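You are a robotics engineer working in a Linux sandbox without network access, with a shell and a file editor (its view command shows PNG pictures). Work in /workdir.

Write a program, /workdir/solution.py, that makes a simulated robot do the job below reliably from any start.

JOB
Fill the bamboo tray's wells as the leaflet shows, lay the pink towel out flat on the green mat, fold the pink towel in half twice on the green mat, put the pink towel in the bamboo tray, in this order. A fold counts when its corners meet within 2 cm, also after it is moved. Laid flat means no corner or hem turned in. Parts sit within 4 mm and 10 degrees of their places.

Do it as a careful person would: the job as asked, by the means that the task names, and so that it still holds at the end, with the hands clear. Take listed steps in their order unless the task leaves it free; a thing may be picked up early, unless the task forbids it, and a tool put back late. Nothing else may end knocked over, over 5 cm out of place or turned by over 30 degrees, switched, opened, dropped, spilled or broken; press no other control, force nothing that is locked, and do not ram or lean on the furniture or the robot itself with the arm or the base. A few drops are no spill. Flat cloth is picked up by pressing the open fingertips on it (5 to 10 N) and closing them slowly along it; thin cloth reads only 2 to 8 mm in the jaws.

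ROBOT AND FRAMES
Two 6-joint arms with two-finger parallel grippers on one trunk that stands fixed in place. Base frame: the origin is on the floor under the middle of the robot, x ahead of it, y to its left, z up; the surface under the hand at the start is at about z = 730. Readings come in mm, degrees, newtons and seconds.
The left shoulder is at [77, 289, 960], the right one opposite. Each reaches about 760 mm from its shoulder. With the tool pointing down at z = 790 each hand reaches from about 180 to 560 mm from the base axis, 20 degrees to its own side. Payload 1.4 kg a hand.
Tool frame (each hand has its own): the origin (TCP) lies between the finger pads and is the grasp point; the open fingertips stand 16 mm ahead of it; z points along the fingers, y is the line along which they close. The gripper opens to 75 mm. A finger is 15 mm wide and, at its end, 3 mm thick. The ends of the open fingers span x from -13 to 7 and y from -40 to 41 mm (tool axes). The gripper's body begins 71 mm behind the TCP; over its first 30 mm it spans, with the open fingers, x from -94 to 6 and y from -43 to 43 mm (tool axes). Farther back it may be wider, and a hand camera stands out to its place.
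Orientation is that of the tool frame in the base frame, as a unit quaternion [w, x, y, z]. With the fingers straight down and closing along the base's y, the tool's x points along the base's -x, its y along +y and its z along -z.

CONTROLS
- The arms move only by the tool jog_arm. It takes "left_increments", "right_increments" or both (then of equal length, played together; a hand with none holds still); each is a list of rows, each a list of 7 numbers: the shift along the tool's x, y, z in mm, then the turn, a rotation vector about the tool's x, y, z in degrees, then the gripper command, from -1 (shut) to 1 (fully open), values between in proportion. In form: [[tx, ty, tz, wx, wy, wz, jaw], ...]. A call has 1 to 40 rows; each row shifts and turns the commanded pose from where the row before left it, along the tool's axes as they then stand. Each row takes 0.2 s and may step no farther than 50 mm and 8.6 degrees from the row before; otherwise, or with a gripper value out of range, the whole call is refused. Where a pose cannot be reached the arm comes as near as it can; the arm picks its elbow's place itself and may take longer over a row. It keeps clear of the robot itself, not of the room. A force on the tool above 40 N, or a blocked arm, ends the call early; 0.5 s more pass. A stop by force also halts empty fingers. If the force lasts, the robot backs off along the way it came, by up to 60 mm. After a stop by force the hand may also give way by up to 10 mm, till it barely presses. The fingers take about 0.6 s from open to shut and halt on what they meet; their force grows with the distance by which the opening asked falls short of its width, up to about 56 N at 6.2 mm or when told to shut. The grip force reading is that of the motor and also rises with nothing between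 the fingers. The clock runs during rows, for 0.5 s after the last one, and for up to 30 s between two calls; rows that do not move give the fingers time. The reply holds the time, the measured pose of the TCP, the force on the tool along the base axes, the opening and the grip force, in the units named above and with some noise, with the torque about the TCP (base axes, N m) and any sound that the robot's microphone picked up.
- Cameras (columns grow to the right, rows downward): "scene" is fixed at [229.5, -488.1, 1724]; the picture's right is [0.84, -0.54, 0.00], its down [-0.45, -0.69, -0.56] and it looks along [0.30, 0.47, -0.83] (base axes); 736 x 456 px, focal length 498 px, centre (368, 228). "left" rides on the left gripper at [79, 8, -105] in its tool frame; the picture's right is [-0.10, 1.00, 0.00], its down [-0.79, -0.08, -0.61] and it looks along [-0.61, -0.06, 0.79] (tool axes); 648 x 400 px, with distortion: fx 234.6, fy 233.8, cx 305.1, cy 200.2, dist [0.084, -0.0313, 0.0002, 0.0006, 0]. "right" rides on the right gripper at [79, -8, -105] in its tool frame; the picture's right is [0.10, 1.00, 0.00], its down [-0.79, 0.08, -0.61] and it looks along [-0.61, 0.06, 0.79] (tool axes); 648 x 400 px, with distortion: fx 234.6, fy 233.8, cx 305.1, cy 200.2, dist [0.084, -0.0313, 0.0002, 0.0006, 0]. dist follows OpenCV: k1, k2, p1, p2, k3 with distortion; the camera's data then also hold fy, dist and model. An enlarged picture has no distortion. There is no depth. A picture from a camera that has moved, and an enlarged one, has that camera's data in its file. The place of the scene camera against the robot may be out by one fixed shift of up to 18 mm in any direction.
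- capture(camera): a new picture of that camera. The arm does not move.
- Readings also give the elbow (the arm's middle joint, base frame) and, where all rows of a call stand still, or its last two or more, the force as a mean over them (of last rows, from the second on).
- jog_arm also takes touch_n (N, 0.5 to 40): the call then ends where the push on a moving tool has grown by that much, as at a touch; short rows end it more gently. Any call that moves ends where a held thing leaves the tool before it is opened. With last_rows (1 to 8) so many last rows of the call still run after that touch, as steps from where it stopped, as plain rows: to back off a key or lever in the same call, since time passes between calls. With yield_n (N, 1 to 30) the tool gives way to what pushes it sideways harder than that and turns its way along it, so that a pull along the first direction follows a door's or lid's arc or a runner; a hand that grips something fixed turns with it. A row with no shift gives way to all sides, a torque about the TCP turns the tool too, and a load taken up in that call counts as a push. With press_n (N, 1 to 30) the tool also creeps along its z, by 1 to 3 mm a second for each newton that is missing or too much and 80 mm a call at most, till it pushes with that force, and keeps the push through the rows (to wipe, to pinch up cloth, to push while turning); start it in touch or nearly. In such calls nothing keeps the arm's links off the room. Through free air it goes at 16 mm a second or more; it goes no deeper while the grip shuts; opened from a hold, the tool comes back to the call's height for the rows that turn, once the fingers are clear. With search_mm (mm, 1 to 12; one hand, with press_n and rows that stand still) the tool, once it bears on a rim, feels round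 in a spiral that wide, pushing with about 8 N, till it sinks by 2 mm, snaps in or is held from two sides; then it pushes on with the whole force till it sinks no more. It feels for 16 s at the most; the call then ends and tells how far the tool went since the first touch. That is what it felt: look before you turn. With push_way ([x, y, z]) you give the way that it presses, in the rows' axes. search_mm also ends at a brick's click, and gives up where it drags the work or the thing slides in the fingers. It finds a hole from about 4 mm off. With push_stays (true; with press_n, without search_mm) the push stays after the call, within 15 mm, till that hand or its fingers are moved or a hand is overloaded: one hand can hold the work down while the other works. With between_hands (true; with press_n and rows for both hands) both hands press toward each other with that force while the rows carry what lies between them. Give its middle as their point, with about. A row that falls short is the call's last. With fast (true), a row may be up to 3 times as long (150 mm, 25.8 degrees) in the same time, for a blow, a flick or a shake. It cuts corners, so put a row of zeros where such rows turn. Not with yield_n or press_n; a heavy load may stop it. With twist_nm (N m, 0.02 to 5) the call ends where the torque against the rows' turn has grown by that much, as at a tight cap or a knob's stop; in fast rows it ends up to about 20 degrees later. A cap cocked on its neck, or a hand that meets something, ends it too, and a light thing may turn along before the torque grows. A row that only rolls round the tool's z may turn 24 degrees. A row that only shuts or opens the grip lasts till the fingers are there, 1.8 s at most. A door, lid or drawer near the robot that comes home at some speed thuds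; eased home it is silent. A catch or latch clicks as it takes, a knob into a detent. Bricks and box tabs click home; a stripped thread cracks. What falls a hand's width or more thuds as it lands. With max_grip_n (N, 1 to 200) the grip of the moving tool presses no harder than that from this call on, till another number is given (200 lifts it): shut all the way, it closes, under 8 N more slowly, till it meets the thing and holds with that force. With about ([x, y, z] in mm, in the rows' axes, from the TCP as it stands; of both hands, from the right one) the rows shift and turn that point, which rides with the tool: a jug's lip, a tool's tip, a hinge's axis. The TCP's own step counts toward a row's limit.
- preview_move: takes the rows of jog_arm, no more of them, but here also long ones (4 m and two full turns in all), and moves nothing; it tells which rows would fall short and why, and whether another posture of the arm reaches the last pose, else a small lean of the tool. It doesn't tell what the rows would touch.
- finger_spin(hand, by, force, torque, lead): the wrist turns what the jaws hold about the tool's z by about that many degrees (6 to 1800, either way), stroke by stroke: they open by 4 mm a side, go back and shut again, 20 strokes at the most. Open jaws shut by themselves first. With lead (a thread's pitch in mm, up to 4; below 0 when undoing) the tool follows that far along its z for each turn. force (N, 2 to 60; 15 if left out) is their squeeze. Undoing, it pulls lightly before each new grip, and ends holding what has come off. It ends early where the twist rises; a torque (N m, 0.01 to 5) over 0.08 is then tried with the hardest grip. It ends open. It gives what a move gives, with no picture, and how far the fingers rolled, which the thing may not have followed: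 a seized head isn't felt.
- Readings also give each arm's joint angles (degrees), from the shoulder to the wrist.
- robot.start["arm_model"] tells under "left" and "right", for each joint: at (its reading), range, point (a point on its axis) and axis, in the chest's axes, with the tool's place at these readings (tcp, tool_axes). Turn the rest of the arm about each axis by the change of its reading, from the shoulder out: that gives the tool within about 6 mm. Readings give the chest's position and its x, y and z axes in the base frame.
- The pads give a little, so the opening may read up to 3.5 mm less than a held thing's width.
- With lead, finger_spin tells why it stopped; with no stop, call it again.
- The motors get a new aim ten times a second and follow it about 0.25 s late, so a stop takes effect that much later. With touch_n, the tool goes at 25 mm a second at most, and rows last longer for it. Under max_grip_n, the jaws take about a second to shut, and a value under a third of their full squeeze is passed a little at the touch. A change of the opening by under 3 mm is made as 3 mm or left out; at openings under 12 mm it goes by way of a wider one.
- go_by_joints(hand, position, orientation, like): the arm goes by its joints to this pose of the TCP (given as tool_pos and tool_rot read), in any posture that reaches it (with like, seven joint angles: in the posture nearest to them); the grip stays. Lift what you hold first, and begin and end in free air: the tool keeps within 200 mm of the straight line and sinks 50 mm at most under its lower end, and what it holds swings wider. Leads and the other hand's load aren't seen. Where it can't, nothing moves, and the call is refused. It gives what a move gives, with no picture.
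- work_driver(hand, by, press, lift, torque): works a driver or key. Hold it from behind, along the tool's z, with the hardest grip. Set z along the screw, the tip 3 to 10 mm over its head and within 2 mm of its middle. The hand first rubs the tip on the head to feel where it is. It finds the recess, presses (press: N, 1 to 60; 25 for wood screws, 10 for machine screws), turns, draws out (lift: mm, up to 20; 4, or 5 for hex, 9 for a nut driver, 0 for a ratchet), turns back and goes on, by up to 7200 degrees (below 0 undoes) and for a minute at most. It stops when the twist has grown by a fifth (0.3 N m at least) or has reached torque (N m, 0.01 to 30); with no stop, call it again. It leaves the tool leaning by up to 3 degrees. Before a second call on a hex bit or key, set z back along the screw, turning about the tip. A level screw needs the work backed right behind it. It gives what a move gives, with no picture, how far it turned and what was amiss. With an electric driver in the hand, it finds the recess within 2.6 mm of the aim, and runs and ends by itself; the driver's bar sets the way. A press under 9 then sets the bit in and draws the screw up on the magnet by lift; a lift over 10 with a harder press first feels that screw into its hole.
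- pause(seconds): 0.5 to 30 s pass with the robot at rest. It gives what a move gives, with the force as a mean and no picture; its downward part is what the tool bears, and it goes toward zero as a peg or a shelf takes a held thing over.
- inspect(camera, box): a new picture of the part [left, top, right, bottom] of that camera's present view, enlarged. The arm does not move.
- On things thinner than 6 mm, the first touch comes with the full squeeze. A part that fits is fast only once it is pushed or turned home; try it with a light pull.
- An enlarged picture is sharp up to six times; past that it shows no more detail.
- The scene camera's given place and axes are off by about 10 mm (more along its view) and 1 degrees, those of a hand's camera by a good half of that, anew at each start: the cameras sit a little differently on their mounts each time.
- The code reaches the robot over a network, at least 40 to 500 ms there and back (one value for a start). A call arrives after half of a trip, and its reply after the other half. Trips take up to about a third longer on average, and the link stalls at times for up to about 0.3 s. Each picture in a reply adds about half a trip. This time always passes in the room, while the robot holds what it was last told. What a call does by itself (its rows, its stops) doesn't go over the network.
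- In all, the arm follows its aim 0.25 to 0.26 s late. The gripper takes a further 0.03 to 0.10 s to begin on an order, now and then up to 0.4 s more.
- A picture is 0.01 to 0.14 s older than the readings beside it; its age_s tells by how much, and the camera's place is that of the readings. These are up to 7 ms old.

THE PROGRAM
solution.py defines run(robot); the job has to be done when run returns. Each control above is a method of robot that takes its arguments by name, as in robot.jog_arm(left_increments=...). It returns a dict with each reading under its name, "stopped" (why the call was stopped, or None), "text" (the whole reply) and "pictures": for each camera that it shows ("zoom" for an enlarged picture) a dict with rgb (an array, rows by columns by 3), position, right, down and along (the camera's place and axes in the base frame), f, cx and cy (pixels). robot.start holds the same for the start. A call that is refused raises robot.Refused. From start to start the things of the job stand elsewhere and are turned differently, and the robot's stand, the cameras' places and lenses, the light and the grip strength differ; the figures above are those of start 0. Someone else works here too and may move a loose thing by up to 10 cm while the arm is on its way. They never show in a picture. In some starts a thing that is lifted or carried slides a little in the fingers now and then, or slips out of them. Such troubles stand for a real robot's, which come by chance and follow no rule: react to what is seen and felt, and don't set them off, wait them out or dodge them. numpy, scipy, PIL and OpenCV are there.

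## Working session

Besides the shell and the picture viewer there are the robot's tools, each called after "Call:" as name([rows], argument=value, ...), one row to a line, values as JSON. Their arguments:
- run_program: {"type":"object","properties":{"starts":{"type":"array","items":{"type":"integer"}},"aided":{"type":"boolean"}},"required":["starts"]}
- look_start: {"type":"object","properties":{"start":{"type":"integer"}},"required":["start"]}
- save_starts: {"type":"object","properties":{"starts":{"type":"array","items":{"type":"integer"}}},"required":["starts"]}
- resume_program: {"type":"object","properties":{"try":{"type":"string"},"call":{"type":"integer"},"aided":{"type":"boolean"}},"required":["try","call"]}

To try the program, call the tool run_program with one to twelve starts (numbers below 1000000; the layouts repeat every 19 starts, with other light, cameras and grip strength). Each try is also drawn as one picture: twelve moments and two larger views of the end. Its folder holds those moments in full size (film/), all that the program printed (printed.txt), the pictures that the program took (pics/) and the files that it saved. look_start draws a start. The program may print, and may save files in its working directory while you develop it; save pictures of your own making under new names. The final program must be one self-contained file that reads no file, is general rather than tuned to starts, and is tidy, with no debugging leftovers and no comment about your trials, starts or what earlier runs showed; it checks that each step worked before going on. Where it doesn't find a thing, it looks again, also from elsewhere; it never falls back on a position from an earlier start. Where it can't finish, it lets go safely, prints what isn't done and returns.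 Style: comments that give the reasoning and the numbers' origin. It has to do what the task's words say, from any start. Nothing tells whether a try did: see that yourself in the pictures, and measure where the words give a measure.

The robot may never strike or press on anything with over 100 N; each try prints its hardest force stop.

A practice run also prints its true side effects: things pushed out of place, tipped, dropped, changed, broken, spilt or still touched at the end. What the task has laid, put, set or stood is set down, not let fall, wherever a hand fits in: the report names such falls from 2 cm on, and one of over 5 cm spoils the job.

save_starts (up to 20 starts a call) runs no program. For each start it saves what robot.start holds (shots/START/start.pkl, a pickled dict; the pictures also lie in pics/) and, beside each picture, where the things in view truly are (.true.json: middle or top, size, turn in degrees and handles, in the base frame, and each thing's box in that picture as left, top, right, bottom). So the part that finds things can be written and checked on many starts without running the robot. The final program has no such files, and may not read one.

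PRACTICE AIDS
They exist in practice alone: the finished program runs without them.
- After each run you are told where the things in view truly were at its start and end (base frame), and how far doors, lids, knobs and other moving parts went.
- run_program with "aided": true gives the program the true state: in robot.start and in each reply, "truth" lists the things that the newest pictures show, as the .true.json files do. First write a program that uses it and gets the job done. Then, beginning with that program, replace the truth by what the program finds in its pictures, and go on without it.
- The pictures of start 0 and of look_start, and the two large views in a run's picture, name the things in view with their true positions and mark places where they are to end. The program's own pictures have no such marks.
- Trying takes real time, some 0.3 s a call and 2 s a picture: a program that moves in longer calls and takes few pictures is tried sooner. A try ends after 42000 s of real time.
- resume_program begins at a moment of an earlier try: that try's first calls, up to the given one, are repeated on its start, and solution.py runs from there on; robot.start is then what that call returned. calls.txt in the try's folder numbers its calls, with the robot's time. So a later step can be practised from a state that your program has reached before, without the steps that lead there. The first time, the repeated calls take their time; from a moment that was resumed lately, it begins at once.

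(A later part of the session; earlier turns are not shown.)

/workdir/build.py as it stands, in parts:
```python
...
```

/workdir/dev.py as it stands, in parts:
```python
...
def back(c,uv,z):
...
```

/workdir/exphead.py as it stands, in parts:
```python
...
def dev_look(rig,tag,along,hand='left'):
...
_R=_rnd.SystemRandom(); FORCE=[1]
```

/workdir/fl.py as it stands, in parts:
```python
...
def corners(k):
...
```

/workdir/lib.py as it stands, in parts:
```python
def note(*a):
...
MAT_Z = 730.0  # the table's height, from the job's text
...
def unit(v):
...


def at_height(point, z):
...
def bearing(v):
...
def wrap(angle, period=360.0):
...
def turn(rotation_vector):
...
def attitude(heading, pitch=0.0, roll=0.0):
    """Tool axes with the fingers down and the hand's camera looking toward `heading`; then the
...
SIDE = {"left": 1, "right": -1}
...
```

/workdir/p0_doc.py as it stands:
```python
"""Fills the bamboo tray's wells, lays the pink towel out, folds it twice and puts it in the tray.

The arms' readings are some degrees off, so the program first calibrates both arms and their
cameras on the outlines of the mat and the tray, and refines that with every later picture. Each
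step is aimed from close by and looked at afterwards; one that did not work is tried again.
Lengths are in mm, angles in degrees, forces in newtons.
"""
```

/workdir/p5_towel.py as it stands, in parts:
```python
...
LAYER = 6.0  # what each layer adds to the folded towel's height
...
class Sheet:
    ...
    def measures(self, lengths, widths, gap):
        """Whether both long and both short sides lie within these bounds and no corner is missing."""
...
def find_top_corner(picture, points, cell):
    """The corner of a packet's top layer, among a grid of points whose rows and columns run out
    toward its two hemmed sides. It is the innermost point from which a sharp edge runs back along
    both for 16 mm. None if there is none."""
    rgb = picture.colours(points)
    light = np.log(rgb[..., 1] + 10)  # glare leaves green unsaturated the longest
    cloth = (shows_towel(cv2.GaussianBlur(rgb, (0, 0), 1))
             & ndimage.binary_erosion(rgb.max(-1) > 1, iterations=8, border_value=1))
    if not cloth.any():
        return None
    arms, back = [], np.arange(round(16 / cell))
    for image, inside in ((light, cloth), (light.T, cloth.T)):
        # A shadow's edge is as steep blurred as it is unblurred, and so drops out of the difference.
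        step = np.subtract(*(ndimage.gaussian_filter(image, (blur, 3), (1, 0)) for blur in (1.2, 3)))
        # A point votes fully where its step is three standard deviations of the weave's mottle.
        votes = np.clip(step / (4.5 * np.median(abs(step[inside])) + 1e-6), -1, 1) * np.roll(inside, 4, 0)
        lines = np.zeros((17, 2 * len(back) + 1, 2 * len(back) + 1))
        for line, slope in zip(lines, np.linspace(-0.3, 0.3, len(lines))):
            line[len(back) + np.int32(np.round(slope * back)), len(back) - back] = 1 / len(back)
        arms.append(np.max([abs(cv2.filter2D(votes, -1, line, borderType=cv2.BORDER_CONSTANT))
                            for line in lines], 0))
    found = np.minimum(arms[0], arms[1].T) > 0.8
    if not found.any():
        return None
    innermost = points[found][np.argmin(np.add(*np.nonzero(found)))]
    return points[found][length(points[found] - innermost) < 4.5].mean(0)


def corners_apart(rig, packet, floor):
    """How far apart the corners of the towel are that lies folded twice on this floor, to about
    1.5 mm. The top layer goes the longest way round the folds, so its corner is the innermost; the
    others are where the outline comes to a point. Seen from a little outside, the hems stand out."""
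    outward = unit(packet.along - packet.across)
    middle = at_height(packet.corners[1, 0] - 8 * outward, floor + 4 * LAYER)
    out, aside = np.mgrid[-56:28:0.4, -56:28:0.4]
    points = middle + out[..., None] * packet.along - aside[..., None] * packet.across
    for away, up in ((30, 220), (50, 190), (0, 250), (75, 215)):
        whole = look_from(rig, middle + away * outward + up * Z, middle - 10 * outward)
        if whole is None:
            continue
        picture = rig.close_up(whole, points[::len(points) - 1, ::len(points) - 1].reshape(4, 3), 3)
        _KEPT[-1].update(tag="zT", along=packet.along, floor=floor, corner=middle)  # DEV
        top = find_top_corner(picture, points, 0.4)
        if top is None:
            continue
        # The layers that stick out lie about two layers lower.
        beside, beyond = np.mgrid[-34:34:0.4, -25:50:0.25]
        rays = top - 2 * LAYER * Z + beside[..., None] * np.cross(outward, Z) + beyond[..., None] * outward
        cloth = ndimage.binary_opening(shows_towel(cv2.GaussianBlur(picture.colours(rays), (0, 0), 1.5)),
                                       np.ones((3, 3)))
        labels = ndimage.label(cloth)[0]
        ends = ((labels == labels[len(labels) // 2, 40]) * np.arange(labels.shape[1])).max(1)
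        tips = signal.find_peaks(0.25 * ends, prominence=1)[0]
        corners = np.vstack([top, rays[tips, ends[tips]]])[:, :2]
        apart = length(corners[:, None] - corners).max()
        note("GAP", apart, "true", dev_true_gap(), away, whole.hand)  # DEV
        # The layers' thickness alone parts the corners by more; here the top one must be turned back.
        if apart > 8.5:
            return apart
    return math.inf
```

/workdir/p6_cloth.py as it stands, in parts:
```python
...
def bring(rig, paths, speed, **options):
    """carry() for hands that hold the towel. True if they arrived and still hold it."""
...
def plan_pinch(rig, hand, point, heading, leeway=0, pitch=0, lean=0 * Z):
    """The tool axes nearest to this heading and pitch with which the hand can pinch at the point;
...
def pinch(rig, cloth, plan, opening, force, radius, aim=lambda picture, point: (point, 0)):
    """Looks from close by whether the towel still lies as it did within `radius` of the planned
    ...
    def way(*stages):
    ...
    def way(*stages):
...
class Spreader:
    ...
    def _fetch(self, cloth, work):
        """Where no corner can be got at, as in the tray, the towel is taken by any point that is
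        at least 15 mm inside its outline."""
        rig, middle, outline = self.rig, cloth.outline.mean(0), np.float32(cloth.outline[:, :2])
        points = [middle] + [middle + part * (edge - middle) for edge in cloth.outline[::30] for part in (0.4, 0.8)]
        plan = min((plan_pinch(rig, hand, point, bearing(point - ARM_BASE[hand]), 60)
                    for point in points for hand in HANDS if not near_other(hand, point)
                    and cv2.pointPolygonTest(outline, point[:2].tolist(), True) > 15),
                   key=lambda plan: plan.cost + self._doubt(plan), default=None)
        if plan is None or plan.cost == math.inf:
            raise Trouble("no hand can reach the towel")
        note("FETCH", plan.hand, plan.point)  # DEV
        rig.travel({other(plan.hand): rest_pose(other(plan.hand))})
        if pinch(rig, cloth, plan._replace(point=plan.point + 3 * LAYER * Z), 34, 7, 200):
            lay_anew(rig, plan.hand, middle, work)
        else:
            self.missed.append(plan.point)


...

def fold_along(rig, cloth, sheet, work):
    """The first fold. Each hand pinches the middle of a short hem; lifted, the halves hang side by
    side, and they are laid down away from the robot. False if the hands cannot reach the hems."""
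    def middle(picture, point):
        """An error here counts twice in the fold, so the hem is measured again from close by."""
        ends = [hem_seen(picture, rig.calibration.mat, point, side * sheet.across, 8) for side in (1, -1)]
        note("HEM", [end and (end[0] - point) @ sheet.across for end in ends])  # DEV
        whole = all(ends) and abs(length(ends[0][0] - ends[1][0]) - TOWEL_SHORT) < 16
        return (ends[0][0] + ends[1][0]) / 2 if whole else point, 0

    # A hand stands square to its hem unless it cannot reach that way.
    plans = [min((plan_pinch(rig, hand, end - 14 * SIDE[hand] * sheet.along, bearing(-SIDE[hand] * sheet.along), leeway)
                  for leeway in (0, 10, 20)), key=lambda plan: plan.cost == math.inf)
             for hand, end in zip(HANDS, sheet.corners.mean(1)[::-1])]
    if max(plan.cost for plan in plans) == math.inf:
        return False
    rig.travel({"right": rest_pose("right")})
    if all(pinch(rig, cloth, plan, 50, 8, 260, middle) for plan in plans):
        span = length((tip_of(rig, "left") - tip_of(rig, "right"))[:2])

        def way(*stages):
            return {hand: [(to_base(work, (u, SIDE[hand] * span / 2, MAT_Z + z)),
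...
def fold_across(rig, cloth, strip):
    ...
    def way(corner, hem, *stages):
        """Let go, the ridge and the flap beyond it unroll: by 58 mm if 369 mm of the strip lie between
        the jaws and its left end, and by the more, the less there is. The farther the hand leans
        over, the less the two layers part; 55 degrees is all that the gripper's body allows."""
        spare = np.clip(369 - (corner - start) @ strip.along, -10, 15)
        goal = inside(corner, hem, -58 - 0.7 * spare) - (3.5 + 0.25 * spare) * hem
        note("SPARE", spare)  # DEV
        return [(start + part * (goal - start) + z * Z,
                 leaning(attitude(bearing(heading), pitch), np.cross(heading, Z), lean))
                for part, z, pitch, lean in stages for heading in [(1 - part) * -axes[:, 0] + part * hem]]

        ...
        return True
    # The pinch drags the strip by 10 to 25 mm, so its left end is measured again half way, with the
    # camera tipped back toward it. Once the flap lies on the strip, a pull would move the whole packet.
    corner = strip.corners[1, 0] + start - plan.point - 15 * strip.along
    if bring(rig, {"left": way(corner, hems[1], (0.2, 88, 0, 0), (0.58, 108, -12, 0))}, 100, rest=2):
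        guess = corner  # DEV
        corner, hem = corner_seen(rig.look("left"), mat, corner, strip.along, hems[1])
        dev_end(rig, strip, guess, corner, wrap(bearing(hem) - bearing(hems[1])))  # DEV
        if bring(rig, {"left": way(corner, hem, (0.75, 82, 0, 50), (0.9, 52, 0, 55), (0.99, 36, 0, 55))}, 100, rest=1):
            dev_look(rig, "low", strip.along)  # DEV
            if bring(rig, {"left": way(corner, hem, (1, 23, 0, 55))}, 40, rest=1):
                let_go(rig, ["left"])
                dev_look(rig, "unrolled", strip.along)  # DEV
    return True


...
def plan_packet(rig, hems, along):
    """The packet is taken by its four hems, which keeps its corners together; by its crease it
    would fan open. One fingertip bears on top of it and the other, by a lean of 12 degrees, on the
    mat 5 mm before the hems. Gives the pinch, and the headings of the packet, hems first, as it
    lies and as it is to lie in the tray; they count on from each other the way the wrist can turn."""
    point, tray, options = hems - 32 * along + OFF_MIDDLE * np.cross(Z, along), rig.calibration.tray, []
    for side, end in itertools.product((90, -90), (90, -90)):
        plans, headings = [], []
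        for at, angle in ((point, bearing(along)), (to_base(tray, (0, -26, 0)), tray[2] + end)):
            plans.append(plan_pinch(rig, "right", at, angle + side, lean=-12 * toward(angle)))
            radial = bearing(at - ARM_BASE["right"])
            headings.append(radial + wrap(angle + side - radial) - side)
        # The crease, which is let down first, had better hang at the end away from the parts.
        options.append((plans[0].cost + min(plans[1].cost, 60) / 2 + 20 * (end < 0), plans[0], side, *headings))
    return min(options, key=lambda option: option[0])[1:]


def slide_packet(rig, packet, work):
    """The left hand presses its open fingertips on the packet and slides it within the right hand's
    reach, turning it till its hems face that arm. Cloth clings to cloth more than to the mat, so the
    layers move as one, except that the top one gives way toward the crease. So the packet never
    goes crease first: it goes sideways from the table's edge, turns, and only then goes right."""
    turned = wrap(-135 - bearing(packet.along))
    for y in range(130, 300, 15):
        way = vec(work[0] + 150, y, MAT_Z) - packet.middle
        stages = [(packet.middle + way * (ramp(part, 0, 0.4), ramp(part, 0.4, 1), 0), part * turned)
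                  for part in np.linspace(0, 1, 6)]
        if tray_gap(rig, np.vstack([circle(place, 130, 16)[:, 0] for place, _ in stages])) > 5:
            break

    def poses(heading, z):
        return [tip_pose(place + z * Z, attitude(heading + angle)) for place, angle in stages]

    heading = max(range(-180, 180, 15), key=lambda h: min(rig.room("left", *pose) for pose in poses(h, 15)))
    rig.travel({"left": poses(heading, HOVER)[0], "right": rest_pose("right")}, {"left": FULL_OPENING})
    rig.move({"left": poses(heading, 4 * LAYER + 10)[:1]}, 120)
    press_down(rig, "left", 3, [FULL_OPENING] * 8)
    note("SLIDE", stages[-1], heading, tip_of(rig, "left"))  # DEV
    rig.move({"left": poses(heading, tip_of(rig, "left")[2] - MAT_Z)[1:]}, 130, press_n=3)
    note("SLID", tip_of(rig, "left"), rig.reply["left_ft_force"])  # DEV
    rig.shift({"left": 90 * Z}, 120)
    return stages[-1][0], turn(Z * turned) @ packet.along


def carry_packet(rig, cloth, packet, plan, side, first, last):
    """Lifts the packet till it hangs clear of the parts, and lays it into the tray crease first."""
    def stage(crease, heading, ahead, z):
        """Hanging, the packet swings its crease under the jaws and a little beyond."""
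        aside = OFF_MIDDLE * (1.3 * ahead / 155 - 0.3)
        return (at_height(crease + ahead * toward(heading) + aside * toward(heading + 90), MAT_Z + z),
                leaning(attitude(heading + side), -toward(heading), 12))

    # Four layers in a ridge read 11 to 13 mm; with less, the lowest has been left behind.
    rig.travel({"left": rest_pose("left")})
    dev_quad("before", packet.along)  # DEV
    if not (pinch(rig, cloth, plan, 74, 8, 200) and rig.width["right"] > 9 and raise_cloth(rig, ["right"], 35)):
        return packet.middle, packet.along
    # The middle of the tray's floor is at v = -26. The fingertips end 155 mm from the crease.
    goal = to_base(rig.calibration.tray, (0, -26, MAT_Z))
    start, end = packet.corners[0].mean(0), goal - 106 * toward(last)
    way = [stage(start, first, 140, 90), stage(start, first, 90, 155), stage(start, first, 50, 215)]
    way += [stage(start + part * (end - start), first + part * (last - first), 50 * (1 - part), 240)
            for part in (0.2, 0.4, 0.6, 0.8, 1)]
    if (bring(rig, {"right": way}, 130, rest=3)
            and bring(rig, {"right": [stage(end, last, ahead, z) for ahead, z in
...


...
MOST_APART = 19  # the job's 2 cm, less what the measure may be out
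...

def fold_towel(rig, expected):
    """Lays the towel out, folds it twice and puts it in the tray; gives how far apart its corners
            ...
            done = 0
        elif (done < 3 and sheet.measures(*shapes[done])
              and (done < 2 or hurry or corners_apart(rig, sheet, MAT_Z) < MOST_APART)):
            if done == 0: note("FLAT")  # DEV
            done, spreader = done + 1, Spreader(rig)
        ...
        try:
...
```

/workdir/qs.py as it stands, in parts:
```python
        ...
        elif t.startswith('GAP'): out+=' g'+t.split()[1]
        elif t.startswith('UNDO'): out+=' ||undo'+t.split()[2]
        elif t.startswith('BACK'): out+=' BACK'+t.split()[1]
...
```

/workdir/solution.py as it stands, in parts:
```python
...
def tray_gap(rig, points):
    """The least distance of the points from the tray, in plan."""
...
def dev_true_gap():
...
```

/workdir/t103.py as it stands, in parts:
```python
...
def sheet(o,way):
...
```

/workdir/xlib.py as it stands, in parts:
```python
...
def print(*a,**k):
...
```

```bash
cd /workdir && cp p6_cloth.py p6_109.txt && cp p5_towel.py p5_109.txt && python3 - <<'E'
s=open('p6_cloth.py').read()
def rep(a,b,n=1):
    global s
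    assert s.count(a)==n,(a,s.count(a)); s=s.replace(a,b)
# skew
rep('''def fold_along(rig, cloth, sheet, work):''','''# The second fold leaves the outer layer 17 mm short of the inner one at the end that it turns over.
# So that the two pairs of corners share that, the first fold sets its top layer about 4 mm to the
# left: the jaws close askew by this many degrees, and so join the halves that far apart.
SKEW = 6


def fold_along(rig, cloth, sheet, work):''')
rep('''    # A hand stands square to its hem unless it cannot reach that way.
    plans = [min((plan_pinch(rig, hand, end - 14 * SIDE[hand] * sheet.along, bearing(-SIDE[hand] * sheet.along), leeway)
                  for leeway in (0, 10, 20)), key=lambda plan: plan.cost == math.inf)
''','''    # A hand turns from that only if it cannot reach otherwise.
    plans = [min((plan_pinch(rig, hand, end - 14 * SIDE[hand] * sheet.along,
                             bearing(-SIDE[hand] * sheet.along) + SKEW, leeway)
                  for leeway in (0, 10, 20)), key=lambda plan: plan.cost == math.inf)
''')
rep("(3.5 + 0.25 * spare) * hem","(2 + 0.25 * spare) * hem")
# A/B
rep('''        if bring(rig, {"left": way(corner, hem, (0.75, 82, 0, 50), (0.9, 52, 0, 55), (0.99, 36, 0, 55))}, 100, rest=1):
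            dev_look(rig, "low", strip.along)  # DEV
            if bring(rig, {"left": way(corner, hem, (1, 23, 0, 55))}, 40, rest=1):
''','''        early, pull = _R.choice((0, 1)), _R.choice((0, 1)); note("VAR", f"e{early}p{pull}")  # DEV
        if bring(rig, {"left": way(corner, hem, *[(0.5, 112, 0, 48)] * early, (0.75, 82, 0, 50 + 5 * early), (0.9, 52, 0, 55), (0.99, 36, 0, 55))}, 100, rest=1):
            dev_look(rig, "low", strip.along)  # DEV
            if bring(rig, {"left": way(corner, hem, (1 + 0.03 * pull, 23, 0, 55))}, 40, rest=1):
''')
# fetch
rep('''        if pinch(rig, cloth, plan._replace(point=plan.point + 3 * LAYER * Z), 34, 7, 200):
''','''        if any(pinch(rig, cloth, plan._replace(point=plan.point + 3 * LAYER * Z), opening, 9, 200)
               for opening in (38, 54, 74)):
''')
# one side only
rep('''    mat 5 mm before the hems. Gives the pinch, and the headings of the packet, hems first, as it
    lies and as it is to lie in the tray; they count on from each other the way the wrist can turn."""''',
'''    mat 5 mm before the hems. The hand faces the corners, which keeps the top one in sight of the
    others. Gives the pinch, and the headings of the packet, hems first, as it lies and as it is to
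    lie in the tray; they count on from each other the way the wrist can turn."""''')
rep('''    for side, end in itertools.product((90, -90), (90, -90)):
''','''    for end in (90, -90):
''')
rep("at, angle + side, lean=","at, angle + 90, lean=")
rep("radial + wrap(angle + side - radial) - side)","radial + wrap(angle + 90 - radial) - 90)")
rep("plans[0], side, *headings))","plans[0], *headings))")
rep("def carry_packet(rig, cloth, packet, plan, side, first, last):","def carry_packet(rig, cloth, packet, plan, first, last):")
rep("attitude(heading + side)","attitude(heading + 90)")
rep("wrap(-135 - bearing","wrap(-120 - bearing")
# step checks
rep('''def fold_towel(rig, expected):''','''def is_neat(rig, sheet, folds):
    """A closer check of a towel on the mat whose outline is about right for so many folds."""
    if folds == 0:  # a pleat shortens it and kinks a hem, even where all four corners lie out
        return (sheet.lengths.min() > 395 and sheet.lengths.mean() > 406 and sheet.widths.min() > 264
                and sheet.waviness < 7.5)
    if folds == 1:
        return all(corners_apart(rig, sheet, MAT_Z, 2, end) < MOST_APART - 3 for end in (0, 1))
    # Upper layers that overhang hide the lower corners, but they make the packet longer than its 215 mm.
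    return sheet.lengths[0] < 221 and corners_apart(rig, sheet, MAT_Z) < MOST_APART


def fold_towel(rig, expected):''')
rep('''        elif (done < 3 and sheet.measures(*shapes[done])
              and (done < 2 or hurry or corners_apart(rig, sheet, MAT_Z) < MOST_APART)):
''','''        elif done < 3 and sheet.measures(*shapes[done]) and (hurry or is_neat(rig, sheet, done)):
''')
open('p6_cloth.py','w').write(s)
s=open('p5_towel.py').read()
rep('''def corners_apart(rig, packet, floor):
    """How far apart the corners of the towel are that lies folded twice on this floor, to about
    1.5 mm. The top layer goes the longest way round the folds, so its corner is the innermost; the
    others are where the outline comes to a point. Seen from a little outside, the hems stand out."""
    outward = unit(packet.along - packet.across)
    middle = at_height(packet.corners[1, 0] - 8 * outward, floor + 4 * LAYER)
    out, aside = np.mgrid[-56:28:0.4, -56:28:0.4]
    points = middle + out[..., None] * packet.along - aside[..., None] * packet.across
''','''def corners_apart(rig, sheet, floor, layers=4, end=1):
    """How far apart the corners are at this end of the folded towel, to about 1.5 mm. The top
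    layer's corner is found by its edges; the others are where the outline comes to a point. Seen
    from a little outside, the hems stand out."""
    along = sheet.along if end else -sheet.along
    outward = unit(along - sheet.across)
    middle = at_height(sheet.corners[end, 0] - 8 * outward, floor + layers * LAYER)
    out, aside = np.mgrid[-56:28:0.4, -56:28:0.4]
    points = middle + out[..., None] * along - aside[..., None] * sheet.across
''')
rep('''tag="zT", along=packet.along, floor=floor, corner=middle)''','''tag="zT" if layers == 4 else "zS", along=along, across=sheet.across, floor=floor, corner=middle)''')
rep('''        # The layers that stick out lie about two layers lower.
''','''        # The layers that stick out lie about half as high.
''')
rep("rays = top - 2 * LAYER * Z +","rays = top - layers / 2 * LAYER * Z +")
rep('''note("GAP", apart,''','''note("GAP" if layers == 4 else "SGAP", apart,''')
rep('''        # The layers' thickness alone parts the corners by more; here the top one must be turned back.
        if apart > 8.5:
''','''        # Going round two folds parts the corners by more than that, unless the top one is turned back.
        if layers == 2 or apart > 8.5:
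''')
rep("The corner of a packet's top layer","The corner of a folded towel's top layer")
open('p5_towel.py','w').write(s)
s=open('qs.py').read()
rep("        elif t.startswith('UNDO')","        elif t.startswith('SGAP'): out+=' s'+t.split()[1]\n        elif t.startswith('UNDO')")
open('qs.py','w').write(s)
E
grep -n "def look_from" -A32 p*.py | cut -d- -f3- | head -60; grep -n "def view_tray" -A22 p*.py | cut -d- -f3-
```

```text
p3_move.py:384:def look_from(rig, eye, target):
    """Takes an empty hand's camera to `eye`, turned so that the target shows ahead of the fingers,
    and gives the picture. None if neither hand can."""
    options = []
    for hand in HANDS:
        mount, mount_axes = rig.calibration.camera_in_tool(hand)
        for swing, pitch, roll in itertools.product(range(-105, 106, 15), range(-30, 51, 10), range(-40, 41, 20)):
            axes = attitude(bearing(target - ARM_BASE[hand]) + swing, pitch, roll)
            pose = eye - axes @ mount, axes
            across, down, along = (target - eye) @ axes @ mount_axes
            if (abs(across) < 0.9 * along and -0.62 * along < down < -0.3 * along
                    and not near_other(hand, pose[0]) and rig.room(hand, *pose) > 1):
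                options.append((30 * abs(across / along) - 60 * down / along + (abs(pitch) + abs(roll)) / 4
                                + abs(swing) / 10 + length(pose[0] - rig.pose(hand)[0]) / 40, hand, pose))
    if not options:
        return None
    _, hand, pose = min(options, key=lambda option: option[0])
    rig.travel({hand: pose, other(hand): rest_pose(other(hand))}, {hand: FULL_OPENING}, rest=2)
    return rig.look(hand)
p4_parts.py:177:def view_tray(rig, earlier=()):
    """A picture of the tray from above. If the tray isn't where it was, it is found anew."""
    calibration = rig.calibration
    for _ in range(3):
        corners = to_base(calibration.tray, [(u, v, PARTS_TOP) for u in (-110, 0, 110)
                                             for v in (-150, 0, 165)])
        pictures = [look_over(rig, corners, earlier)]
        if shows_tray(pictures[0]):
            return pictures[0]
        pictures.append(look_over(rig, corners, [*earlier, *pictures]))
        refit_tray(rig, pictures)
    raise Trouble("the tray cannot be made out")


def find_parts(rig, seated, views):
    """The feet of all five parts; those in `seated` are in their wells. At least so many views
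    are taken, and more until every other part has been seen."""
    calibration, pictures = rig.calibration, []
    for _ in range(4):
        pictures.append(view_tray(rig, pictures))
        spots = [(well_of(calibration, number), 1) if number in seated
                 else spot_part(calibration, pictures, part, at_height(calibration.tray, 0), 260, rig.missed[number])
                 for number, part in enumerate(PARTS)]
```

```bash
cd /workdir && cat > exp_head.txt <<'E'
MOST_MOVES=28
import random
_ca,_un,_st=corners_apart,unfold,see_towel
_N=[0,0]
def see_towel(*a):
    _N[0]+=1; return _st(*a)
def corners_apart(rig,packet,floor,layers=4,end=1):
    a=_ca(rig,packet,floor,layers,end)
    if layers==2:
        if a>99: note('SGAP inf')
        return 0
    if floor>MAT_Z+1 and a<MOST_APART:
        note('DONE',_N[0],a,dev_true_gap()); print('DONE at move',_N[0],'gate',round(a,1),'true',round(dev_true_gap(),1)); _N[1]=1
        if _N[0]<MOST_MOVES-6: return 30
    return a
def unfold(rig,cloth,packet,work):
    if _N[0]>MOST_MOVES-5: raise SystemError('enough')
    if _N[1] and tray_gap(rig,[packet.middle])==0 and random.SystemRandom().random()<0.15: return False
    return _un(rig,cloth,packet,work)
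E
cat exp_head.txt p9_run.py > exp_full.py && python3 build.py exp_full.py && python3 -m pyflakes solution.py 2>/dev/null | head
```

```text
(no output)
```

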